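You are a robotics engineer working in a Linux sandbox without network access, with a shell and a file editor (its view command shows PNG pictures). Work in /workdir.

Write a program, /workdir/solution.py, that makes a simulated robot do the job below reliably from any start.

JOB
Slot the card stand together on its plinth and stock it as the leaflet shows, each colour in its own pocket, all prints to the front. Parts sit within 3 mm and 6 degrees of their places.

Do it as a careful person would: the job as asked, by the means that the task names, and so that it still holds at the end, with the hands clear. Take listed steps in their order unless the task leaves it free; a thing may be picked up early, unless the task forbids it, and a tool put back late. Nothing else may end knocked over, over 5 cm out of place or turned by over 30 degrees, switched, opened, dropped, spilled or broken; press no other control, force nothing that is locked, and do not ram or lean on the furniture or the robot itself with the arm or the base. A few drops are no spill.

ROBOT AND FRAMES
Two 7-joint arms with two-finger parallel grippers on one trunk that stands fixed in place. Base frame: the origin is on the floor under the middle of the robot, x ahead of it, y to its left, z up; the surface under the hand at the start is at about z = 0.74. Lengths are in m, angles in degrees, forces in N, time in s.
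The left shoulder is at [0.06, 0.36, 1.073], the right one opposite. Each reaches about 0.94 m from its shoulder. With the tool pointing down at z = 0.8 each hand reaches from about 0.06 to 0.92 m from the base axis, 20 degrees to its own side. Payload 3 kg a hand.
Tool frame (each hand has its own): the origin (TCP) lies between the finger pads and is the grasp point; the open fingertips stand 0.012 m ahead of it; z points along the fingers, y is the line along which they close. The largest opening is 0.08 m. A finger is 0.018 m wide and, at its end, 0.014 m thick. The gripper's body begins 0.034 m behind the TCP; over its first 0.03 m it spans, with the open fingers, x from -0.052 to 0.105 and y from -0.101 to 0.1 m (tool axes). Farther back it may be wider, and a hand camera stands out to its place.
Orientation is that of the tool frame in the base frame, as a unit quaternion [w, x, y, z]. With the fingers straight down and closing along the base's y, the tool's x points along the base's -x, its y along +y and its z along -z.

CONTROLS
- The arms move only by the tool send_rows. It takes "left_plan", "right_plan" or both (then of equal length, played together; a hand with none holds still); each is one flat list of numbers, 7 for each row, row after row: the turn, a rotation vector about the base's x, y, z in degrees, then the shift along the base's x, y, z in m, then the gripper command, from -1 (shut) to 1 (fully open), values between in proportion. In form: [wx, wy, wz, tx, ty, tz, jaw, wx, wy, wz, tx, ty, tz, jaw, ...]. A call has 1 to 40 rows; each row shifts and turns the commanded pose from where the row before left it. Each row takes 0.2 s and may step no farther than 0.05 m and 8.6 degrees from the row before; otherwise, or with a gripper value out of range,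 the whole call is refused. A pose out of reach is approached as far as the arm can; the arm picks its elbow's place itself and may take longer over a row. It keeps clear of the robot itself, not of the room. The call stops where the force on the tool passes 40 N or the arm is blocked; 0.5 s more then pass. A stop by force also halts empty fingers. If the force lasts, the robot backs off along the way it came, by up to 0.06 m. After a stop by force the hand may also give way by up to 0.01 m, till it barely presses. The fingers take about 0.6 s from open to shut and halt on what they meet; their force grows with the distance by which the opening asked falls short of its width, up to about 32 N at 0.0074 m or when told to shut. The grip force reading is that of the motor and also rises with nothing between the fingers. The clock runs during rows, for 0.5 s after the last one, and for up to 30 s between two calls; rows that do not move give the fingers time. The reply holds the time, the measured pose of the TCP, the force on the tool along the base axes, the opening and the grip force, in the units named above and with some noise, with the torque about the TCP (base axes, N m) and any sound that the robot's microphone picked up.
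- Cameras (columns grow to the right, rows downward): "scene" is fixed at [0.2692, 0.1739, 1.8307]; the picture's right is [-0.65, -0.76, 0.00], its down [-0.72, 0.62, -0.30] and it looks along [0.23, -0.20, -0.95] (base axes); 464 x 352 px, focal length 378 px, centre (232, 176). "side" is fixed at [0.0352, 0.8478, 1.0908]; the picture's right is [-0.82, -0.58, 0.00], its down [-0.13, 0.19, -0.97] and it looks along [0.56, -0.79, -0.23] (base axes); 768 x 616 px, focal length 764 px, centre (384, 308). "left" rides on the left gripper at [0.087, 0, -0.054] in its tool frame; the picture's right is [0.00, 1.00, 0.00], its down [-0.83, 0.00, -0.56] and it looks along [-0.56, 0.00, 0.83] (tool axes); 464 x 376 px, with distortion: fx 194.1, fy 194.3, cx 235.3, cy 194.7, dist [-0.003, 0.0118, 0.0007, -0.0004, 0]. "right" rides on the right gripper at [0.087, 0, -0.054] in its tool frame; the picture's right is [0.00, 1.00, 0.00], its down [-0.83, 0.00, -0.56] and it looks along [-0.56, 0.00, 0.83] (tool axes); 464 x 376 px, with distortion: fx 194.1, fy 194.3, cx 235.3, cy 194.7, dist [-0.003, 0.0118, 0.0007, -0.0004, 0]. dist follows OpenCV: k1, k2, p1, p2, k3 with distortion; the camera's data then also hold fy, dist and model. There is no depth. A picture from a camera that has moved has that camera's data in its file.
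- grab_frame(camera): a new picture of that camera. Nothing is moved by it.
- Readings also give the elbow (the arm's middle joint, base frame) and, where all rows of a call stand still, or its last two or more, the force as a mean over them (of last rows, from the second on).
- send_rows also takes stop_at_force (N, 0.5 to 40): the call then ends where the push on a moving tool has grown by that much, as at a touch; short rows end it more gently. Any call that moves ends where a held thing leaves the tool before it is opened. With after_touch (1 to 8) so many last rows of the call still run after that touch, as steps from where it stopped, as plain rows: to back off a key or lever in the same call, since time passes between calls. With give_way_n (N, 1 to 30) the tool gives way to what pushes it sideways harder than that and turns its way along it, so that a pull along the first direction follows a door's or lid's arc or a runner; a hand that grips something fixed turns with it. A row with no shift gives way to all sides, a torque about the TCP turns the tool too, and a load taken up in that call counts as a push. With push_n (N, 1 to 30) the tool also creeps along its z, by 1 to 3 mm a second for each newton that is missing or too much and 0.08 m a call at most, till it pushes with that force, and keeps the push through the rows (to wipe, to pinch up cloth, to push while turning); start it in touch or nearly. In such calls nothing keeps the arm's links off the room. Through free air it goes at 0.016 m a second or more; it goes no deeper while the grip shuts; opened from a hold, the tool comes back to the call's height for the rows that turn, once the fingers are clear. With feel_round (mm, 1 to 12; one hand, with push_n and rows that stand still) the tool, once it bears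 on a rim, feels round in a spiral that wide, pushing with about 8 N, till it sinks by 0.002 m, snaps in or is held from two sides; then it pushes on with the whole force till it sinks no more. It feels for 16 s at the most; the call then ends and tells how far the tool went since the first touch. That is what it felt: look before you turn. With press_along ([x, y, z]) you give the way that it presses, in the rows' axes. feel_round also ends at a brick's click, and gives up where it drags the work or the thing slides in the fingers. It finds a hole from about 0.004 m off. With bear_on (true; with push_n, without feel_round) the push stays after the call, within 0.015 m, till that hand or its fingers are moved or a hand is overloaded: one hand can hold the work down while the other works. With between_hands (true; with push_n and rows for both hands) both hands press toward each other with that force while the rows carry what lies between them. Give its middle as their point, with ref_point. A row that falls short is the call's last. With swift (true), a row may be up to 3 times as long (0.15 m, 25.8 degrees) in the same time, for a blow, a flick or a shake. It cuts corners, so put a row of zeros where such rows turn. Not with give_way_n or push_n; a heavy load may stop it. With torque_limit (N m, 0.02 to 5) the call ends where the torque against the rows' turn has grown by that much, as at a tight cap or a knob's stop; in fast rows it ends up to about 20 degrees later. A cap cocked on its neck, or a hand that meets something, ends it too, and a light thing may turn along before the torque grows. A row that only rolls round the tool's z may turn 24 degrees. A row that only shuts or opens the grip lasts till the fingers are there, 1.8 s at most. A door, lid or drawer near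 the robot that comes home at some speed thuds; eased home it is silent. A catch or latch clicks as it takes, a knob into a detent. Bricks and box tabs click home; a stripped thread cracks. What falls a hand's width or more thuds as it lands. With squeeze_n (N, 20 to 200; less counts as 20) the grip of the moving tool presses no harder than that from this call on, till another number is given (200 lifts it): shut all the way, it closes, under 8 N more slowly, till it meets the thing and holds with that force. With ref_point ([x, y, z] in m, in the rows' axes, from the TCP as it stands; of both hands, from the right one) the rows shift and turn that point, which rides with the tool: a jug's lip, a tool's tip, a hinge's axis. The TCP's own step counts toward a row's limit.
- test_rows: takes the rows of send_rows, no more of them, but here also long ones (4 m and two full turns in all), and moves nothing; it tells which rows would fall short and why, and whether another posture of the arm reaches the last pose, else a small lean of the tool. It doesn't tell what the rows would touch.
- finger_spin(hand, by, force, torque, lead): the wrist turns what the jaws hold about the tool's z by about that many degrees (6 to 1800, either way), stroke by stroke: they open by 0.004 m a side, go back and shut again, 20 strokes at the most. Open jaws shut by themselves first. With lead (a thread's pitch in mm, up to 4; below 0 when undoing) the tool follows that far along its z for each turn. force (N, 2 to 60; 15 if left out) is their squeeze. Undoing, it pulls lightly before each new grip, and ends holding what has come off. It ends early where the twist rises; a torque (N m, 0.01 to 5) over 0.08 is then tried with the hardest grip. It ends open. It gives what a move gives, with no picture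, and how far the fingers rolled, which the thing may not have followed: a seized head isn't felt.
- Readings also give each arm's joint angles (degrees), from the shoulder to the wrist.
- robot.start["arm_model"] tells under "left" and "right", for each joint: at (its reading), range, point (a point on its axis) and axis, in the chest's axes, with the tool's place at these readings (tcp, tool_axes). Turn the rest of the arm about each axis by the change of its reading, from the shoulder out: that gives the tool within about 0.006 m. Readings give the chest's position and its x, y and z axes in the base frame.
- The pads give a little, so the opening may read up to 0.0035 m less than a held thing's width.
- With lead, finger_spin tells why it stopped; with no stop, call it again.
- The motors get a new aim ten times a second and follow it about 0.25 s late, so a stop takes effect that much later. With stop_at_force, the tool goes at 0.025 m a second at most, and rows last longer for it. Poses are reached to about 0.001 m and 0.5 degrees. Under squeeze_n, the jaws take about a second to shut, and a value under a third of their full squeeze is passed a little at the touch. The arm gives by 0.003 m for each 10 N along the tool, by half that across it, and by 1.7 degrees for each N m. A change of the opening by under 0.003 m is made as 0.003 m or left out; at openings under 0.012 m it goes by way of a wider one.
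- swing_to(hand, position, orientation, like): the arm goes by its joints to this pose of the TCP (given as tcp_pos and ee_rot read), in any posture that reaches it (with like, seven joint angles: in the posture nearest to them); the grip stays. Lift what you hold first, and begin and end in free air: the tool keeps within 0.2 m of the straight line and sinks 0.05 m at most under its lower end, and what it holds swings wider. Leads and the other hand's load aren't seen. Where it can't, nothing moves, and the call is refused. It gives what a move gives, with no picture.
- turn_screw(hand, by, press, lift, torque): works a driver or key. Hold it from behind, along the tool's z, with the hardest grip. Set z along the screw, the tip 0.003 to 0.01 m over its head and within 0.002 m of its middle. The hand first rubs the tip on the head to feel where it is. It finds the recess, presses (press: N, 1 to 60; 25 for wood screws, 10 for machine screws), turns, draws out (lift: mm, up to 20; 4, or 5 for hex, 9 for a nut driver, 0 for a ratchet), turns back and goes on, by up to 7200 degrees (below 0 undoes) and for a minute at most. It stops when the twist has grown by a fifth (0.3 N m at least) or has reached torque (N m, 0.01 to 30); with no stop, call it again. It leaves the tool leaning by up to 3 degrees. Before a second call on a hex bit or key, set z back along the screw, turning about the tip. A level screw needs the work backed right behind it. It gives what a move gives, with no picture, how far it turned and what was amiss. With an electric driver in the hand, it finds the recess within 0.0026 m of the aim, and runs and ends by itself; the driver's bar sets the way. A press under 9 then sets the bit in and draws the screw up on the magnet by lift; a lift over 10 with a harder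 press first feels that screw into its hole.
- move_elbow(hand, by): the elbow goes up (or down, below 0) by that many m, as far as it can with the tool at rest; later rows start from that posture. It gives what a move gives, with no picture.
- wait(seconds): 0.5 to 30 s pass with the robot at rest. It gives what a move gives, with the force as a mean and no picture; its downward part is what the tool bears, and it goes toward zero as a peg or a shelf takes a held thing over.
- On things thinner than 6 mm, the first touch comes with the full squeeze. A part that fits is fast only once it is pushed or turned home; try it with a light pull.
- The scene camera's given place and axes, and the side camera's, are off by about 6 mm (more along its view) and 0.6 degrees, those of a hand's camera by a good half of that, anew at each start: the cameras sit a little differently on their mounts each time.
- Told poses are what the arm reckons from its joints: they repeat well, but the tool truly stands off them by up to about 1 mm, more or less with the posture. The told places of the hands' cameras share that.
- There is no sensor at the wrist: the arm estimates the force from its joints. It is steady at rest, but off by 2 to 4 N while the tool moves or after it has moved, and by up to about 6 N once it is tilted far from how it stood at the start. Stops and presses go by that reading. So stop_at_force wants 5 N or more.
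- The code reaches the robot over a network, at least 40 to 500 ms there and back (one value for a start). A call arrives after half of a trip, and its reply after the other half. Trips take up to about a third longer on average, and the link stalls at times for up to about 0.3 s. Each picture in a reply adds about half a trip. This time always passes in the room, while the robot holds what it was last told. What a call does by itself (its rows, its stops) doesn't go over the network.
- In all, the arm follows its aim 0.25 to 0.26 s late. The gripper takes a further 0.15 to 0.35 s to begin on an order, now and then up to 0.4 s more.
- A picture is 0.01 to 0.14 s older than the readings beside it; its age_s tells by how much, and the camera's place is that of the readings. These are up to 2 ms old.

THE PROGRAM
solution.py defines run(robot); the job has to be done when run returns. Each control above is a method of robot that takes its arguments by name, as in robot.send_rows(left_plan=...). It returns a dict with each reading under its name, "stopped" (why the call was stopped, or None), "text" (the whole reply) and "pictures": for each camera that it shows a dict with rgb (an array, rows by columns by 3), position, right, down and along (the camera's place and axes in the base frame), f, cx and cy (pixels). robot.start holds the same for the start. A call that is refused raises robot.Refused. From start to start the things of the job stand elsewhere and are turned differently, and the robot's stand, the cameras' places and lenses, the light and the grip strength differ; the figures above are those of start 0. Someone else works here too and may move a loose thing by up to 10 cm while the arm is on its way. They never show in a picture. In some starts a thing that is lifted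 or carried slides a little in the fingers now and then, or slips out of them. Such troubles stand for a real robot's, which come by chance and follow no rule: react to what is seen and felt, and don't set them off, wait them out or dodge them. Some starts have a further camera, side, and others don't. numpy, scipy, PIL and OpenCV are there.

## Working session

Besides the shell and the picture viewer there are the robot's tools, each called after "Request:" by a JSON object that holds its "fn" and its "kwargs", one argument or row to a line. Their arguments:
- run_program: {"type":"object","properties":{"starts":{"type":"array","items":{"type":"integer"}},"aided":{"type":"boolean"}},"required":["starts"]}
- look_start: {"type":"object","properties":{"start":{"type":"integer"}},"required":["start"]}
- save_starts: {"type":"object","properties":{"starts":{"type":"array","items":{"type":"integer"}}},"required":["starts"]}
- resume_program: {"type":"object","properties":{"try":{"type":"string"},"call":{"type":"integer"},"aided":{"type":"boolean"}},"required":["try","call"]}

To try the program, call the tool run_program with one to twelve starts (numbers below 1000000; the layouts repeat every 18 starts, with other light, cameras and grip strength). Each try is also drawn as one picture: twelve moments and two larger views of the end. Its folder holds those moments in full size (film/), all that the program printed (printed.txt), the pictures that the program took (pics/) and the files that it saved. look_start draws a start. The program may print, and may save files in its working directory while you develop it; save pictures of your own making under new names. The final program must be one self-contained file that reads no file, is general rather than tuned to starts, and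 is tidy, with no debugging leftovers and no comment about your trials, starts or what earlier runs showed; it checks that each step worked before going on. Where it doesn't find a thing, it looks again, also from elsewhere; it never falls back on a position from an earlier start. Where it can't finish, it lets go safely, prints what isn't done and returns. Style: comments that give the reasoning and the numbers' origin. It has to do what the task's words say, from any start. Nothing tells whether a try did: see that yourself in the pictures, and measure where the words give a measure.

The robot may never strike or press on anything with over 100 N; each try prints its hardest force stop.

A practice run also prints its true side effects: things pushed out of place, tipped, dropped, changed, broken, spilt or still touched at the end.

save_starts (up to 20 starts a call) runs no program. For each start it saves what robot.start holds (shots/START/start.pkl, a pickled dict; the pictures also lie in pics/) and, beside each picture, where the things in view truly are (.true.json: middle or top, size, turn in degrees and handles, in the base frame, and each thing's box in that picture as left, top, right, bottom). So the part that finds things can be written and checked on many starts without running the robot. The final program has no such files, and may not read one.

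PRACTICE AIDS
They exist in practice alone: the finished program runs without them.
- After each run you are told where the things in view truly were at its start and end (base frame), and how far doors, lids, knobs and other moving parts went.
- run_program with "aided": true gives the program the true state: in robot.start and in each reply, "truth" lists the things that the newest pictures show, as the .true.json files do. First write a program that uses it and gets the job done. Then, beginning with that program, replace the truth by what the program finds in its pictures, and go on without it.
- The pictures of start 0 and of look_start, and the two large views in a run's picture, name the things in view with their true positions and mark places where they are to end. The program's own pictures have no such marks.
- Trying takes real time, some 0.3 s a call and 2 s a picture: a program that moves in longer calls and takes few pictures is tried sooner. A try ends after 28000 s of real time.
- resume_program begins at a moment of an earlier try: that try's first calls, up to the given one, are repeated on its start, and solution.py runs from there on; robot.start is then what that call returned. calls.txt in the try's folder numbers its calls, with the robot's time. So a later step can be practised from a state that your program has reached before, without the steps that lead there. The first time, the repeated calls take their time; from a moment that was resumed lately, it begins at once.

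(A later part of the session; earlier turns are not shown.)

```bash
cd /workdir; cat src/c_body.py src/d_sight.py
```

```text
# ---------------------------------------------------------------- the robot's body

DOWN = turn("y", 180)  # fingers down, camera toward the robot
# The hand camera in the tool frame, from the task.
CAMERA = pose([0.087, 0, -0.054], np.c_[[0, 1, 0], [-0.8278, 0, -0.5611], [-0.5611, 0, 0.8278]])
# The gripper in the tool frame: spans from the task, split into the palm with its chamfer,
# the flange, the camera and the camera's rod.
PALM = boxes_mm([[-44, 26, -101, 101, -46, -34], [-52, 32, -101, 101, -112, -42],
                 [-65, 65, -70, 70, -160, -112], [72, 106, -20, 20, -86, -41],
                 [30, 75, -9, 9, -112, -64]])


def finger_boxes(gap):
    """Both fingers at an opening in mm: 18 x 14 mm at the tip, 26 mm thick at the root."""
    g = gap / 2
    one = [[-9, 9, g, g + 14, -8, 12], [-10, 10, g, g + 21, -18, -8], [-11, 11, g + 1, g + 27, -40, -18]]
    return boxes_mm(one + [[a, b, -d, -c, e, f] for a, b, c, d, e, f in one])


class Solids:
    """Oriented boxes in the base frame: middles, axes (columns) and half sizes."""

    def __init__(self, bodies):
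        self.middle = np.concatenate([put(T, B.mean(2)) for B, T in bodies])
        self.axes = np.concatenate([np.tile(T[:3, :3], (len(B), 1, 1)) for B, T in bodies])
        self.half = np.concatenate([(B[:, :, 1] - B[:, :, 0]) / 2 for B, _ in bodies])

    @property
    def corners(self):
        signs = np.array(list(np.ndindex(2, 2, 2))) * 2 - 1
        return self.middle[:, None] + np.einsum("mij,mkj->mki", self.axes, signs * self.half[:, None])

    def to_points(self, points):
        """Distance from points (..., 3) to each box."""
        local = np.einsum("...mi,mij->...mj", points[..., None, :] - self.middle, self.axes)
        return np.linalg.norm(np.maximum(abs(local) - self.half, 0), axis=-1)

    def clearance(self, boxes, poses, far=0.04):
        """For each pose, how far `boxes` stay from these (separating axes; `far` at most)."""
        poses = np.asarray(poses).reshape(-1, 4, 4)
        middles = np.einsum("nij,bj->nbi", poses[:, :3, :3], boxes.mean(2)) + poses[:, None, :3, 3]
        half = (boxes[:, :, 1] - boxes[:, :, 0]) / 2
        n, b, m = np.nonzero(self.to_points(middles) - np.linalg.norm(half, axis=1)[:, None] < far)
        own, other = poses[n, :3, :3].transpose(0, 2, 1), self.axes[m].transpose(0, 2, 1)
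        crossed = np.cross(own[:, :, None], other[:, None]).reshape(-1, 9, 3)
        length = np.linalg.norm(crossed, axis=2, keepdims=True)
        lines = np.concatenate([own, other, np.where(length > 1e-4, crossed / (length + 1e-12), own[:, :1])], 1)
        gap = (abs(lines @ (middles[n, b] - self.middle[m])[..., None])
               - abs(lines @ poses[n, :3, :3]) @ half[b, :, None]
               - abs(lines @ self.axes[m]) @ self.half[m, :, None])
        out = np.full(len(poses), far)
        np.minimum.at(out, n, gap.max((1, 2)))
        return out

    def hide(self, points, eye):
        """Which of the points a box hides from the eye."""
        start = np.einsum("nmi,mij->nmj", points[:, None] - self.middle, self.axes)
        ray = np.einsum("mi,mij->mj", eye - self.middle, self.axes) - start
        ray[abs(ray) < 1e-9] = 1e-9
        a, b = (-self.half - start) / ray, (self.half - start) / ray
        enter, leave = np.minimum(a, b).max(2), np.maximum(a, b).min(2)
        return ((enter < leave) & (leave > 0) & (enter < 1)).any(1)


class Kinematics:
    """One arm after robot.start["arm_model"], for stacks of postures (joint angles in rad)."""

    # Balls that cover the links, as (from joint, to joint, share of the way, radius).
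    BALLS = ([(1, 2, s, 0.075) for s in (0, 0.5, 0.75, 1)] + [(3, 3, 0, 0.085)]
             + [(3, 5, s, 0.08) for s in (0.25, 0.45, 0.65, 0.85)] + [(5, 5, 0, 0.08)])

    def __init__(self, model, chest):
        self.at = np.array(model["at"]) * DEG
        self.low, self.high = np.array(model["range"]).T * DEG
        self.points = put(chest, model["point"])
        axes = np.array(model["axis"]) @ chest[:3, :3].T
        self.axes = axes / np.linalg.norm(axes, axis=1, keepdims=True)
        self.home = chest @ pose(model["tcp"], Rotation.from_matrix(np.array(model["tool_axes"]).T).as_matrix())
        self.cross = np.cross(np.eye(3)[None], self.axes[:, None])
        self.side = np.sign(self.points[0, 1])  # 1 for the left arm, -1 for the right

    def chain(self, q):
        """Tool poses, and each joint's point and axis."""
        q = np.atleast_2d(q) - self.at
        R, p = np.tile(np.eye(3), (len(q), 1, 1)), np.zeros((len(q), 3))
        points, axes = [], []
        for j, K in enumerate(self.cross):
            points.append(R @ self.points[j] + p)
            axes.append(R @ self.axes[j])
            angle = q[:, j, None, None]
            R = R @ (np.eye(3) + np.sin(angle) * K + (1 - np.cos(angle)) * (K @ K))
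            p = points[-1] - R @ self.points[j]
        tool = np.tile(np.eye(4), (len(q), 1, 1))
        tool[:, :3, :3], tool[:, :3, 3] = R @ self.home[:3, :3], R @ self.home[:3, 3] + p
        return tool, np.stack(points, 1), np.stack(axes, 1)

    def balls(self, q):
        """Middles (n, balls, 3) and radii of the links, from the upper arm to the flange."""
        tool, points, _ = self.chain(q)
        middles = [points[:, a] + (points[:, b] - points[:, a]) * s for a, b, s, _ in self.BALLS]
        middles += [tool[:, :3, 3] - tool[:, :3, 2] * back for back in (0.17, 0.225)]
        return np.stack(middles, 1), np.array([ball[3] for ball in self.BALLS] + [0.06, 0.065])

    def solve(self, poses, seed=None):
        """Postures for tool poses, and the room (degrees) each leaves to its joint limits,
        which is below 0 where the pose is out of reach. Without a seed the elbow is up."""
        poses = np.asarray(poses).reshape(-1, 4, 4)
        if seed is None:
            q = np.tile(np.array([0, 15, 0, 120, 0, 45, 0]) * DEG, (len(poses), 1))
            wrist = poses[:, :3, 3] - 0.15 * poses[:, :3, 2] - self.points[0]
            q[:, 0] = -self.side * np.arctan2(wrist[:, 1], wrist[:, 0])
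            twist = self.chain(q)[0][:, :3, :3].transpose(0, 2, 1) @ poses[:, :3, :3]
            roll = -self.side * np.arctan2(twist[:, 1, 0] - twist[:, 0, 1], twist[:, 0, 0] + twist[:, 1, 1])
            centre = (self.low[6] + self.high[6]) / 2
            q[:, 6] = (roll - centre + np.pi) % (2 * np.pi) + centre - np.pi
        else:
            q = np.broadcast_to(seed, (len(poses), 7)).copy()
        for step in range(24):
            tool, points, axes = self.chain(q)
            error = np.c_[poses[:, :3, 3] - tool[:, :3, 3], 0.3 * Rotation.from_matrix(
                poses[:, :3, :3] @ tool[:, :3, :3].transpose(0, 2, 1)).as_rotvec()]
            J = np.concatenate([np.cross(axes, tool[:, None, :3, 3] - points), 0.3 * axes], 2)
            back = J @ np.linalg.inv(J.transpose(0, 2, 1) @ J + 2e-4 * np.eye(6))
            # The spare freedom keeps the elbow up and the joints 25 degrees off their limits.
            wish = np.maximum(self.low + 25 * DEG - q, 0) + np.minimum(self.high - 25 * DEG - q, 0)
            wish[:, 2] -= 0.25 * q[:, 2]
            wish *= step < 18 and seed is None
            move = (back @ (error - np.einsum("nj,njk->nk", wish, J))[..., None])[..., 0] + wish
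            move *= np.minimum(1, 0.4 / (abs(move).max(1, keepdims=True) + 1e-9))
            q = np.clip(q + move, self.low, self.high)
        room = np.minimum(q - self.low, self.high - q)
        room[:, 3] = np.minimum(room[:, 3], q[:, 3] - 30 * DEG)  # at 27 degrees the arm is stretched
        return q, np.where(np.linalg.norm(error, axis=1) < MM, room.min(1) / DEG, -1)


# ---------------------------------------------------------------- pictures and exact poses

class Link:
    """A pose that rides on a parent (an arm or another link) or stands in the base frame."""

    def __init__(self, local=None, parent=None):
        self.local, self.parent = local, parent

    @property
    def chain(self):
        return (self.parent.chain if self.parent else []) + [self]

    @property
    def T(self):
        return self.parent.T @ self.local if self.parent else self.local

    def attach(self, parent):
        self.local, self.parent = inv(parent.T) @ self.T if parent else self.T, parent


class Thing(Link):
    def __init__(self, name, shape, colour):
        super().__init__()
        self.name, self.shape, self.colour = name, shape, colour
        self.last = None   # where it was when it was lost from sight
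        self.read = False  # whether its print has shown which way is up


def solids_of(things):
    return Solids([(thing.shape.boxes, thing.T) for thing in things])


# Hue (degrees), saturation and value that each material spans once white is balanced, as measured
# under many lights. The first entry that fits a pixel names it.
KINDS = {"pink": (-58, -4, 0.13, 0.52, 0.22, 2), "red": (-8, 9, 0.4, 1, 0.15, 2),
         "yellow": (45, 68, 0.38, 1, 0.2, 2), "green": (92, 130, 0.26, 1, 0.1, 2),
         "blue": (205, 244, 0.26, 1, 0.08, 2), "purple": (252, 300, 0.22, 1, 0.08, 2),
         "wood": (30, 50, 0.18, 0.62, 0.35, 2), "pale": (28, 66, 0.09, 0.3, 0.6, 2),
         "brown": (8, 30, 0.1, 1, 0.16, 0.85), "mat": (135, 165, 0.24, 0.7, 0.16, 2),
         "teal": (110, 190, 0.1, 0.24, 0.2, 2), "white": (-60, 300, 0, 0.2, 0.33, 2),
         "dark": (-60, 300, 0, 1, 0, 0.33)}
NAMES = list(KINDS) + ["other", "hidden", "print"]
HIDDEN = NAMES.index("hidden")
PACK_COLOURS = tuple(NAMES[:6])
GAMMA = 2.1  # of the cameras' grey levels, near that of sRGB


def white_of(rgb):
    """The colour cast: table, leaflet and fingers make near-white the commonest pale colour."""
    pale = rgb[::3, ::3].reshape(-1, 3)
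    pale = pale[(pale.max(1) < 250) & (pale.min(1) > 60)]
    casts, cast = np.log(pale[:, ::2] / pale[:, 1:2]), np.array([0.04, -0.05])
    for radius in (0.2, 0.15, 0.1, 0.06, 0.04, 0.04):
        near = np.linalg.norm(casts - cast, axis=1) < radius
        cast = casts[near].mean(0) if near.any() else cast
    return np.exp([cast[0], 0, cast[1]])


class Mount(Link):
    """What all pictures of a camera share: its error against the told place, and its cast."""

    def __init__(self):
        super().__init__(np.eye(4))
        self.casts = []


Samples = collections.namedtuple("Samples", "points at normals outline")


def beside(samples, at, normals, reach):
    """Which samples have one of these edge pixels within reach, running the same way."""
    across, along = [np.subtract((samples.at * way).sum(1)[:, None], way @ at.T)
                     for way in (samples.normals, samples.normals[:, ::-1] * [1, -1])]
    return ((abs(across) < reach) & (abs(along) < 2.5) & (abs(samples.normals @ normals.T) > 0.8)).any(1)


class View:
    """One picture, freed of its distortion; `robot` holds the boxes of what moves and hides."""

    def __init__(self, picture, mount, robot):
        # The told centre counts from the picture's corner, OpenCV from the first pixel's middle.
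        self.focal = np.array([picture["f"], picture.get("fy", picture["f"])])
        self.centre = np.array([picture["cx"], picture["cy"]]) - 0.5
        K = np.r_[np.c_[np.diag(self.focal), self.centre], [[0, 0, 1]]]
        rgb = np.asarray(picture["rgb"], np.float32)
        self.size = rgb.shape[1::-1]
        maps = cv2.initUndistortRectifyMap(K, np.array(picture.get("dist", [0.0] * 5), float), None, K,
                                           self.size, cv2.CV_32FC1)
        self.rgb = cv2.remap(rgb, *maps, cv2.INTER_CUBIC, borderMode=cv2.BORDER_REPLICATE).clip(0)
        # The lens blurs light, not grey levels; in those a bright part would look 0.9 pixels too wide.
        self.light = (self.rgb / 255) ** GAMMA
        axes = Rotation.from_matrix(np.c_[picture["right"], picture["down"], picture["along"]])
        # The chain from the base frame to the camera; `stand` can take up an error of the arm.
        self.mount = mount
        self.stand = Link(np.eye(4), mount)
        self.base = Link(inv(pose(picture["position"], axes.as_matrix())), self.stand)
        self.robot = robot
        mount.casts.append(white_of(rgb))
        balanced = cv2.GaussianBlur(self.rgb, (0, 0), 0.6) / (255 * np.median(mount.casts, 0))
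        hue, sat, val = cv2.split(cv2.cvtColor(balanced.astype(np.float32), cv2.COLOR_RGB2HSV))
        hue = (hue + 60) % 360 - 60
        fits = [(hue >= a) & (hue <= b) & (sat >= c) & (sat <= d) & (val >= e) & (val <= f)
                for a, b, c, d, e, f in KINDS.values()]
        self.kinds = np.select(fits, range(len(fits)), NAMES.index("other")).astype(np.uint8)
        # Where the mat meets wood, the blur mixes a thin line of the green pack's hue.
        mat, wood = [cv2.dilate(np.uint8(self.shows(*names)), np.ones((5, 5))) > 0
                     for names in (("mat", "teal"), ("wood", "pale", "brown"))]
        self.kinds[self.shows("green") & mat & wood] = NAMES.index("other")

    def shows(self, *names):
        return np.isin(self.kinds, [NAMES.index(name) for name in names])

    @property
    def eye(self):
        return inv(self.base.T)[:3, 3]

    def pixels(self, points):
        """Where points in the camera's frame are seen."""
        return points[..., :2] / np.maximum(points[..., 2:], 0.01) * self.focal + self.centre

    def project(self, points):
        return self.pixels(put(self.base.T, points))

    def cover(self, solids):
        """Mask of the pixels that these boxes cover, and one pixel more."""
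        mask = np.zeros(self.kinds.shape, np.uint8)
        for corners in put(self.base.T, solids.corners):
            if corners[:, 2].max() > 0.02:
                cv2.fillConvexPoly(mask, cv2.convexHull(self.pixels(corners).round().astype(np.int32)), 1)
        return cv2.dilate(mask, np.ones((3, 3))) > 0

    def edge_samples(self, thing, solids):
        """Points on the thing's edges that are in sight, 4 pixels apart."""
        edges, T, eye = thing.shape.edges, thing.T, self.eye
        ends = self.project(put(T, edges[:, :2]))
        run = ends[:, 1] - ends[:, 0]
        length = np.linalg.norm(run, axis=1)
        facing = (np.einsum("nfi,ni->nf", edges[:, 2:], put(inv(T), eye) - edges[:, 0]) > 0).sum(1)
        counts = np.clip(length / 4 - 0.3, 0, 80).astype(int) * (facing > 0)
        edge = np.repeat(np.arange(len(edges)), counts)
        share = np.concatenate([(np.arange(n) + 0.65) / (n + 0.3) for n in counts])
        points = edges[edge, 0] + (edges[edge, 1] - edges[edge, 0]) * share[:, None]
        outside = put(T, points + edges[edge, 2:].sum(1) * 0.3 * MM)
        at = self.project(outside)
        keep = (at > 8).all(1) & (at < np.array(self.size) - 9).all(1) & (put(self.base.T, outside)[:, 2] > 0.03)
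        keep[keep] = ~solids.hide(outside[keep], eye) & ~self.robot.hide(outside[keep], eye)
        edge = edge[keep]
        return Samples(points[keep], at[keep], run[edge, ::-1] * [-1, 1] / length[edge, None], facing[edge] == 1)

    def distinct_samples(self, shown, scene, reach):
        """For each thing shown, the edge points and normals that no other edge runs close beside."""
        solids = solids_of(scene)
        seen = {thing: self.edge_samples(thing, solids) for thing in shown}
        if any(len(samples.at) for samples in seen.values()):
            seen.update({thing: self.edge_samples(thing, solids) for thing in scene if thing not in seen})
        for thing in shown:
            own, others = seen[thing], [samples for other, samples in seen.items() if other is not thing]
            # Of a thing's own edges its outline is the clearer, so only a crease gives way to that.
            doubtful = ~own.outline & beside(own, own.at[own.outline], own.normals[own.outline], max(3, reach + 1))
            if others:
                doubtful |= beside(own, np.concatenate([samples.at for samples in others]),
                                   np.concatenate([samples.normals for samples in others]), min(3, reach + 1))
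            if not doubtful.all():
                yield thing, own.points[~doubtful], own.normals[~doubtful]

    def find_edges(self, at, normals, reach):
        """The sharpest change of colour within reach across each pixel place, and a weight."""
        steps = np.arange(-reach - 1, reach + 1.01, 0.25)
        grid = (at[:, None, None] + normals[:, None, None] * steps[:, None]
                + (normals[:, ::-1] * [1, -1])[:, None, None] * np.linspace(-2, 2, 5)[:, None, None])
        grid = grid.reshape(len(at), -1, 2).astype(np.float32)
        light = cv2.remap(self.light, grid, None, cv2.INTER_CUBIC).reshape(len(at), 5, -1, 3).mean(1)
        # Back to grey levels, by one factor for each profile, which leaves its shape as it is.
        profile = light * 255 / GAMMA / light.mean(1, keepdims=True).clip(0.002) ** (1 - 1 / GAMMA)
        slope, steps = np.linalg.norm(profile[:, 6:] - profile[:, :-6], axis=2), steps[4:-4]
        before, here, after = slope[:, :-2], slope[:, 1:-1], slope[:, 2:]
        merit = here * (here >= before) * (here > after) * np.exp(-0.5 * (steps / (0.7 * reach)) ** 2)
        best = np.arange(len(at)), merit.argmax(1)
        bend = before[best] - 2 * here[best] + after[best] - 1e-9
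        offset = steps[best[1]] + 0.125 * np.clip((before[best] - after[best]) / bend, -1, 1)
        # Grain gives slopes of up to about 6 grey levels; from 30 on an edge is certain.
        return at + normals * offset[:, None], np.clip((here[best] - 6) / 24, 0, 1) * (merit[best] > 0)


def spread(mm, degrees):
    """How far a pose may be off: one number or three for the shifts, and so for the turns."""
    return np.r_[np.broadcast_to(mm, 3) * MM, np.broadcast_to(degrees, 3) * DEG] + 1e-7


def fit(views, shown, free, scene, reaches=(4, 3, 2, 1.5, 1.5)):
    """Moves the links in `free` (each with its spread) until the edges of the things `shown` lie
    on edges in the views; `scene` lists all that can hide them. Returns for each shown thing the
    share of its edge samples that found an edge, and their number."""
    column = {link: 6 * i for i, link in enumerate(free)}
    guess = [inv(link.local) for link in free]
    stiffness = np.concatenate(list(free.values())) ** -2
    for reach in reaches:
        marks = [(view, thing, points, normals, *view.find_edges(view.project(put(thing.T, points)), normals, reach))
                 for view in views for thing, points, normals in view.distinct_samples(shown, scene, reach)]
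        for _ in range(3):
            H = np.diag(stiffness)
            pull = stiffness * np.concatenate([to_twist(G @ link.local) for G, link in zip(guess, free)])
            tally = {thing: np.zeros(2) for thing in shown}
            for view, thing, points, normals, found, weights in marks:
                chain, stages = view.base.chain + thing.chain, []
                for link in chain[::-1]:
                    stages.insert(0, points)
                    points = put(link.local, points)
                miss = ((view.pixels(points) - found) * normals).sum(1)
                scaled = normals * view.focal / points[:, 2:]
                lever = np.c_[scaled, -(scaled * points[:, :2]).sum(1) / points[:, 2]]
                J = np.zeros((len(points), len(pull)))
                for link, stage in zip(chain, stages):
                    lever = lever @ link.local[:3, :3]
                    if link in column:
                        J[:, column[link]:column[link] + 6] = np.c_[lever, np.cross(stage, lever)]
                # Neighbouring samples share their errors, so each counts as good to 0.7 pixels.
                trust = weights / (1 + (miss / (0.3 * reach)) ** 2) / 0.7 ** 2
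                H += J.T @ (J * trust[:, None])
                pull += J.T @ (trust * miss)
                tally[thing] += ((weights > 0.1) & (abs(miss) < 1)).sum(), len(miss)
            for link, move in zip(free, np.linalg.solve(H, -pull).reshape(-1, 6)):
                link.local = link.local @ from_twist(move)
    return {thing: (good / max(count, 1), count) for thing, (good, count) in tally.items()}


def share_of(sights):
    """The share of all their edge samples that fits of several things bore out."""
    return sum(share * count for share, count in sights) / max(sum(count for _, count in sights), 1)
```

```bash
cd /workdir; cat src/e_find.py
```

```text
# ---------------------------------------------------------------- finding things by their colours

def merits(*wanted, worth=1.0, **special):
    """What a pixel of each kind says for a surface of the wanted kinds. The ground speaks against
    it; the colour of some other thing says nothing, since that thing may stand in front."""
    table = dict.fromkeys(NAMES, 0.0)
    table.update(white=-1, pale=-0.7, brown=-1, mat=-1, other=-0.5, dark=-0.3)
    if "brown" in wanted or "white" in wanted:
        table.update(wood=-0.3)
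    if "wood" in wanted or "white" in wanted:
        table.update(pale=worth / 2)  # overexposed wood, or white in warm light
    table.update(dict.fromkeys(wanted, worth), **special)
    return tuple(table.values())


class Pattern:
    """Surface points with their area normals, and the merits that hold at each."""

    def __init__(self, *patches):
        self.points = np.concatenate([p for p, _, _ in patches]).astype(np.float32)
        self.normals = np.concatenate([n for _, n, _ in patches]).astype(np.float32)
        self.tables = tuple(table for _, _, table in patches)
        self.layer = np.concatenate([np.full(len(p), i) for i, (p, _, _) in enumerate(patches)])


def pattern_of(thing, pitch):
    points, normals = thing.shape.skin(pitch)
    if thing.shape is not PACK:
        return Pattern((points, normals, merits(thing.colour)))
    # The label is 64 x 86 mm, white with flowers in the pack's colour. White counts for it only
    # where the colour frames it ("print"), or the table would be taken for a label.
    front = normals[:, 1] < 0
    label = front & (abs(points[:, 0]) < 32 * MM) & (abs(points[:, 2]) < 43 * MM)
    tables = (merits(thing.colour, print=-0.2), merits(thing.colour, print=0.6, white=-0.5, pale=-0.4),
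              merits(thing.colour, worth=0.5, print=1, white=-0.1, pale=-0.1, brown=-0.6))
    return Pattern(*[(points[part], normals[part], table)
                     for part, table in zip((~front, front & ~label, label), tables)])


def flat_patch(boxes, pitch, table, cut=()):
    """The face y = 0 of boxes on the leaflet, given as [x0, x1, z0, z1] in mm."""
    points, normals = Shape(*[[[a, b, 0, 1, c, d] for a, b, c, d in rows] for rows in (boxes, cut)]).skin(pitch)
    front = normals[:, 1] < 0
    return points[front], normals[front], table


def leaflet_pattern():
    """The bottom row of the leaflet: the finished stand on the left, the map on the right."""
    plan, cells, stand = [63, 141, 11, 80], [70, 133, 29, 69], [-122, -82, 22, 68]
    return Pattern(flat_patch([plan], 7, merits("wood", worth=2), [cells]),
                   flat_patch([cells], 7, merits(*PACK_COLOURS, worth=3)),
                   flat_patch([stand], 10, merits(*PACK_COLOURS, "wood", "teal", "dark", "mat", "brown")),
                   flat_patch([[-200, 200, 5, 90]], 16, merits("white", worth=0.3), [plan, [-140, -65, 5, 90]]))


def rack_pattern(parts):
    """The base's bare rim, and the top 20 mm of each part, which its neighbours do not hide."""
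    points, normals = RACK.skin(16)
    rim = (normals[:, 2] > 0) & ((abs(points[:, 0]) > 0.1) | (points[:, 1] < -0.1))
    patches = [(points[rim], normals[rim], merits("brown"))]
    for part in parts:
        points, normals = part.shape.skin(20)
        top = points[:, 2] > part.shape.high[2] - (60 if part.shape is CHEEK else 20) * MM
        patches.append((put(part.local, points[top]), normals[top] @ part.local[:3, :3].T, merits(part.colour)))
    return Pattern(*patches)


class Evidence:
    """Views in which the robot and the things already known no longer count."""

    def __init__(self, views, known=(), colour=None):
        self.views, self.kinds, self.maps = views, [], {}
        for view in views:
            kinds, robot = view.kinds.copy(), view.cover(view.robot)
            for thing in known:
                own = view.shows(thing.colour, "white", "pale", "other", "dark") | (thing.shape is LEAFLET)
                kinds[view.cover(Solids([(thing.shape.hull, thing.T)])) & own] = HIDDEN
            if colour in PACK_COLOURS:
                framed = self._framed((kinds == NAMES.index(colour)) & ~robot)
                kinds[framed & ~view.shows(*PACK_COLOURS, "mat")] = NAMES.index("print")
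            kinds[robot] = HIDDEN
            self.kinds.append(kinds)

    @staticmethod
    def _framed(mask):
        """The convex hulls of the mask's patches, with gaps of up to 6 pixels bridged."""
        framed = np.zeros(mask.shape, np.uint8)
        count, patches = cv2.connectedComponents(cv2.dilate(np.uint8(mask), np.ones((7, 7))))
        for i in np.nonzero(np.bincount(patches[mask], minlength=count) > 40)[0]:
            cv2.fillConvexPoly(framed, cv2.convexHull(cv2.findNonZero(np.uint8(mask & (patches == i)))), 1)
        return framed > 0

    def match(self, pattern, poses, blur):
        """For each pose, the area (m2) that bears the pattern out, less the area against it."""
        key = pattern.tables, blur
        if key not in self.maps:
            self.maps[key] = [np.stack([cv2.GaussianBlur(np.float32(table)[kinds], (0, 0), blur)
                                        for table in pattern.tables]) for kinds in self.kinds]
        gain = np.zeros(len(poses))
        for view, layers in zip(self.views, self.maps[key]):
            C = (view.base.T @ poses).astype(np.float32)
            points = C[:, :3, :3] @ pattern.points.T + C[:, :3, 3:]
            facing = -((C[:, :3, :3] @ pattern.normals.T) * points).sum(1) / np.sqrt((points ** 2).sum(1))
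            depth = np.maximum(points[:, 2], 0.01)
            u, v = [(points[:, a] / depth * view.focal[a] + view.centre[a] + 0.5).astype(np.int32) for a in (0, 1)]
            inside = (u >= 0) & (u < view.size[0]) & (v >= 0) & (v < view.size[1]) & (facing > 0)
            gain += (layers[pattern.layer, v * inside, u * inside] * facing * inside).sum(1)
        return gain

    def share(self, pattern, T):
        """Of the area that says something, the net share for the pattern; and that area per view."""
        either = copy.copy(pattern)
        either.tables = tuple(tuple(map(abs, table)) for table in pattern.tables)
        area = self.match(either, T[None], 0.7)[0]
        return self.match(pattern, T[None], 0.7)[0] / max(area, 1e-9), area / len(self.views)

    def likely_places(self, colours, region, height, count):
        """Places in the region ((x0, x1), (y0, y1)) where most views show one of the colours."""
        lattice = np.insert(grid(region, 0.015), 2, height, axis=2)
        places = lattice.reshape(-1, 3)
        heat, sights = np.zeros(len(places)), np.full(len(places), 1.5)  # one view alone proves little
        for view, kinds in zip(self.views, self.kinds):
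            masks = np.stack([np.isin(kinds, [NAMES.index(c) for c in colours]), kinds != HIDDEN], 2)
            found = cv2.remap(cv2.GaussianBlur(np.float32(masks), (0, 0), 7),
                              np.float32(view.project(lattice)), None, cv2.INTER_NEAREST)
            heat += np.sqrt(found[..., 0].ravel())
            sights += found[..., 1].ravel()
        return places[np.argsort(-heat / sights)[:count]]

    def climb(self, pattern, poses, wander, blurs, keep, loose=None):
        """The best few of the poses, each moved by trial and error to where it matches best.
        `wander` is the spread of the first trials, about the base axes. A `loose` shape rests
        with its lowest corner between the table and the plinth's top."""
        random = np.random.default_rng(0)
        for blur in blurs:
            gain = np.concatenate([self.match(pattern, poses[i:i + 1000], blur) for i in range(0, len(poses), 1000)])
            poses = poses[np.argsort(-gain)[:keep]]
            for shrink in (1, 0.8, 0.6, 0.5):
                moves = from_twist(random.normal(size=(len(poses), 16, 6)) * wander * shrink * blur / blurs[0]
                                   * (random.random((len(poses), 16, 6)) < 0.6) * (np.arange(16) > 0)[:, None])
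                trials = np.repeat(poses[:, None], 16, 1)
                trials[..., :3, :3] = moves[..., :3, :3] @ trials[..., :3, :3]
                trials[..., :3, 3] += moves[..., :3, 3]
                if loose:
                    foot = (trials[..., 2, :3] @ loose.corners.T).min(-1) + trials[..., 2, 3] - TABLE
                    trials[..., 2, 3] += np.clip(foot, 0, 16 * MM) - foot
                gain = self.match(pattern, trials.reshape(-1, 4, 4), blur).reshape(-1, 16)
                poses = trials[np.arange(len(poses)), gain.argmax(1)]
            keep = max(keep // 2, 2)
        return poses[np.argsort(-gain.max(1))]


def grid(region, pitch):
    return np.stack(np.meshgrid(*[np.arange(a, b, pitch) for a, b in region]), -1)


def every_way(places, rests, yaws):
    """Poses for all places, ways to rest (poses over a place on the ground) and yaws."""
    turned = np.array([turn("z", yaw) @ rest for rest in rests for yaw in yaws])
    poses = np.tile(turned, (len(places), 1, 1, 1))
    poses[..., :2, 3] += places[:, None, :2]
    poses[..., 2, 3] += TABLE
    return poses.reshape(-1, 4, 4)


def resting(shape, *turns):
    """The shape, turned in these ways, on the ground with its middle over the origin."""
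    out = []
    for T in turns:
        corners = put(T, shape.corners)
        out.append(pose(-np.r_[put(T, shape.middle)[:2], corners[:, 2].min()]) @ T)
    return out


class Scene:
    """All things of the job, with their poses as far as they are known."""

    REGION = ((0.2, 0.92), (-0.66, 0.62))  # the table within the arms' reach

    def __init__(self):
        self.plinth = Thing("plinth", PLINTH, "wood")
        self.leaflet = Thing("leaflet", LEAFLET, "white")
        self.rack, self.tray = Thing("rack", RACK, "brown"), Thing("tray", TRAY, "brown")
        self.cheeks = [Thing(f"cheek {i + 1}", CHEEK, "wood") for i in range(2)]
        self.boards = [Thing(f"board {i + 1}", shape, colour)
                       for i, (shape, colour) in enumerate(zip(BOARDS, ("teal", "white", "white", "teal")))]
        self.sign = Thing("price sign", SIGN, "dark")
        self.shelves = [Thing(f"shelf {i + 1}", SHELF, "wood") for i in range(3)]
        self.packs = [Thing(f"{colour} pack", PACK, colour) for colour in PACK_COLOURS]
        self.racked = [self.sign, *self.boards, *self.cheeks]  # as the rack holds them
        self.things = [self.plinth, self.leaflet, self.rack, self.tray, *self.racked, *self.shelves, *self.packs]

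    def known(self, *but):
        return [thing for thing in self.things if thing.local is not None and thing not in but]

    def family(self, thing):
        """The thing and all that rides on it."""
        return [part for part in self.known() if thing in part.chain]

    def find_plinth(self, views):
        evidence, plinth = Evidence(views, self.known(self.plinth)), self.plinth
        places = evidence.likely_places(["wood", "pale"], self.REGION, TABLE + 0.016, 150)
        starts = every_way(places, resting(PLINTH, np.eye(4)), range(-180, 0, 30))
        best = evidence.climb(pattern_of(plinth, 16), starts, spread((12, 12, 0), (0, 0, 8)), (5, 2.5, 1.2), 8)[0]
        if evidence.share(pattern_of(plinth, 16), best)[0] < 0.5:
            return False
        # Its outline is nearly square; only the slots tell which side is the front.
        trials = []
        for yaw in (0, 90, 180, 270):
            plinth.local = best @ turn("z", yaw)
            sight = fit(views, [plinth], {plinth: spread((8, 8, 0), (0, 0, 5))}, self.known(), (6, 4, 3, 2))
            trials.append((sight[plinth][0], yaw, plinth.local))
        plinth.local = max(trials)[2]
        return True

    def find_stand(self, views):
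        """Looks for the plinth, with what is on it, within 0.12 m of where it was."""
        plinth, before, patches = self.plinth, self.plinth.T, []
        family = self.family(plinth)
        for part in family:
            T, (points, normals) = inv(before) @ part.T, part.shape.skin(18)
            # The parts hide one another, so the colour of any of them will do.
            patches.append((put(T, points), normals @ T[:3, :3].T, merits(part.colour, white=0, pale=0)))
        starts = every_way(grid(before[:2, 3:] + [-0.12, 0.13], 0.02).reshape(-1, 2), resting(PLINTH, np.eye(4)),
                           heading(before) + np.arange(-36, 37, 12))
        plinth.local = Evidence(views, self.known(*family)).climb(
            Pattern(*patches), starts, spread((8, 8, 0), (0, 0, 5)), (5, 2.5, 1.2), 8)[0]
        sight = fit(views, family, {plinth: spread((8, 8, 0), (0, 0, 4))}, self.known(), (8, 6, 4, 3, 2, 1.5))
        if share_of(sight.values()) < 0.55:
            plinth.local = before
        return plinth.local is not before

    def find_leaflet(self, views):
        evidence, pattern = Evidence(views, self.known(self.leaflet)), leaflet_pattern()
        # It stands on a ledge 4 mm high; the starts have the map's middle over their place.
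        lean = turn("x", -30)
        rest = pose(-put(lean, np.array([102, 0, 45]) * MM) * [1, 1, 0] + [0, 0, 4 * MM]) @ lean
        places = evidence.likely_places(PACK_COLOURS + ("wood",), ((0.55, 1.05), (-0.6, 0.5)), TABLE + 0.043, 400)
        starts = every_way(places, [rest], (-110, -90, -70))
        for _ in range(4):
            best = evidence.climb(pattern, starts, spread((6, 6, 0), (0, 0, 2.5)), (3, 2, 1, 0.7), 12)[0]
            colours = self._map_colours(evidence, best).sum(0)
            # A pack that stands there looks much like the map, but has one colour only.
            if evidence.share(pattern, best)[0] > 0.5 and (colours > 0.03 * colours.sum()).sum() >= 4:
                self.leaflet.local = best
                return True
            starts = starts[np.linalg.norm(starts[:, :2, 3] - best[:2, 3], axis=1) > 0.05]
        return False

    @staticmethod
    def _map_colours(evidence, leaflet):
        """How much of each pack colour (columns) shows in each of the map's cells (rows)."""
        areas = np.zeros((6, 6))
        for (i, (x, z)), (j, colour) in itertools.product(enumerate(MAP_CELLS), enumerate(PACK_COLOURS)):
            only = tuple(float(name == colour) for name in NAMES)
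            cell = Pattern(flat_patch([[x - 11, x + 11, z - 3, z + 3]], 3, only))
            areas[i, j] = evidence.match(cell, leaflet[None], 0.7)[0]
        return areas

    def read_map(self, views):
        """The packs in the order of the map's cells, or None if the views leave a doubt."""
        areas = self._map_colours(Evidence(views, self.known(self.leaflet)), self.leaflet.T)
        order = areas.argmax(1)
        clear = len(set(order)) == 6 and (areas.max(1) > 0.6 * areas.sum(1)).all()
        return [self.packs[j] for j in order] if clear else None

    def find_rack(self, views):
        evidence, rack = Evidence(views, self.known(self.rack, *self.racked)), self.rack
        for i, part in enumerate(self.racked):  # 45 mm apart, the cheeks' tall ends to the right
            part.parent, part.local = rack, shift(0, 45 * (i - 3), 8) @ turn("z", -90 * (part.shape is CHEEK))
        pattern = rack_pattern(self.racked)
        # Floor and carpet share its colours, so every place is tried.
        starts = every_way(grid(self.REGION, 0.025).reshape(-1, 2), resting(RACK, np.eye(4)), range(-150, -29, 15))
        rack.local = evidence.climb(pattern, starts, spread((10, 10, 0), (0, 0, 5)), (5, 3, 1.5, 0.7), 16)[0]
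        shown = [rack, *self.racked]
        sight = fit(views, shown, {rack: spread((5, 5, 1), (0, 0, 2))}, self.known(), (4, 3, 2, 1.5))
        found = np.median([share for share, _ in sight.values()]) > 0.5
        if not found:
            for thing in shown:
                thing.local, thing.parent = None, None
        return found

    def find_tray(self, views):
        evidence, pattern = Evidence(views, self.known(self.tray)), pattern_of(self.tray, 22)
        # The floor is brown too, so the search keeps to where the shelves and packs lie.
        middle = np.median([thing.T[:2, 3] for thing in self.shelves + self.packs if thing.local is not None], 0)
        places = evidence.likely_places(["brown"], middle[:, None] + [-0.15, 0.15], TABLE + 0.008, 150)
        starts = every_way(places, resting(TRAY, np.eye(4)), range(-180, 0, 30))
        self.tray.local = evidence.climb(pattern, starts, spread((15, 15, 0), (0, 0, 6)), (6, 3, 1.5), 8)[0]
        fit(views, [self.tray], {self.tray: spread((10, 10, 0), (0, 0, 3))}, self.known(), (8, 5, 3, 2))

    def find_loose(self, thing, views, region=REGION):
        """Looks for a part that stands or lies anywhere in the region; says whether it is there."""
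        others, middle = self.known(thing, self.tray, self.rack), pose(thing.shape.middle)
        across = "y" if thing.shape is CHEEK else "x"
        rests = resting(thing.shape, np.eye(4), turn(across, 90), turn(across, -90))
        if thing.shape is PACK:
            rests += resting(PACK, turn("y", 90))
        coarse, fine = pattern_of(thing, 16), pattern_of(thing, 7)
        before = thing.local, thing.parent
        for _ in range(3):
            evidence = Evidence(views, others, thing.colour)
            places = np.concatenate([evidence.likely_places([thing.colour, "print"], region, TABLE + height, 35)
                                     for height in (0.02, 0.06)])
            starts = raised(every_way(places, rests, range(0, 360, 20)), 4)
            rough = evidence.climb(coarse, starts, spread((7, 7, 3), (5, 5, 9)), (4, 3), 24, thing.shape)[:6]
            both_ways = np.concatenate([rough, rough @ middle @ turn("z", 180) @ inv(middle)])
            best = evidence.climb(fine, both_ways, spread(2.5, 3), (2, 1.3, 0.7), 6, thing.shape)[0]
            thing.local, thing.parent = best, None
            edges, count = fit(views, [thing], {thing: spread(4, 5)}, self.known(), (3, 2, 1.5, 1.5))[thing]
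            # In its true pose a part bears out well over half of its area and of its edges.
            if evidence.share(fine, thing.T)[0] > 0.4 and edges > 0.5 and count > 25:
                return True
            others.append(copy.copy(thing))  # something else of that colour: look past it
        thing.local, thing.parent = before
        return False

    def colour_fits(self, thing, views):
        """Edges alone can be found in wood grain too; this asks whether the colour is there."""
        evidence = Evidence(views, self.known(thing, self.tray, self.rack), thing.colour)
        return evidence.share(pattern_of(thing, 7), thing.T)[0] > -0.3

    def read_print(self, pack, views):
        """Turns a pack's frame so that its print is on the right face and the right way up,
        as far as the views show that."""
        evidence, fine = Evidence(views, self.known(pack, self.tray, self.rack), pack.colour), pattern_of(pack, 7)
        as_it_is, turned = evidence.match(fine, np.array([pack.T, pack.T @ turn("z", 180)]), 0.7)
        if turned > as_it_is + 6e-4:  # a tenth of the label's area
            pack.local, pack.read = pack.local @ turn("z", 180), False
        top, bottom = [self._writing(pack, views, z) for z in (30, -30)]
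        if not pack.read and abs(top - bottom) > 0.04:
            pack.local, pack.read = pack.local @ turn("y", 180 * (bottom > top)), True

    def _writing(self, pack, views, z):
        """How much darker the label is at this height than 8 mm above and below. The greeting
        makes that 0.1 to 0.3 at the top, the stems leave 0 at the bottom; unseen counts as 0.05."""
        marks = put(pack.T, np.array([[x, -12.2, z + dz] for dz in (-8, -1.5, 1.5, 8)
                                      for x in np.r_[-18:-7:2, 8:19:2]]) * MM)
        best, solids = (0.3 / MM, 0.05), solids_of(self.known(pack))
        for view in views:
            at = view.project(marks)
            sharpness = np.linalg.norm(at[0] - at[-12]) / (16 * MM)
            if (sharpness > best[0] and put(inv(pack.T), view.eye)[1] < -0.05
                    and (at > 2).all() and (at < np.array(view.size) - 3).all()
                    and not (solids.hide(marks, view.eye) | view.robot.hide(marks, view.eye)).any()):
                rows = cv2.remap(view.rgb, np.float32(at[None]), None, cv2.INTER_LINEAR).reshape(4, -1).mean(1)
                best = sharpness, 1 - rows[1:3].sum() / rows[::3].sum()
        return best[1]
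```

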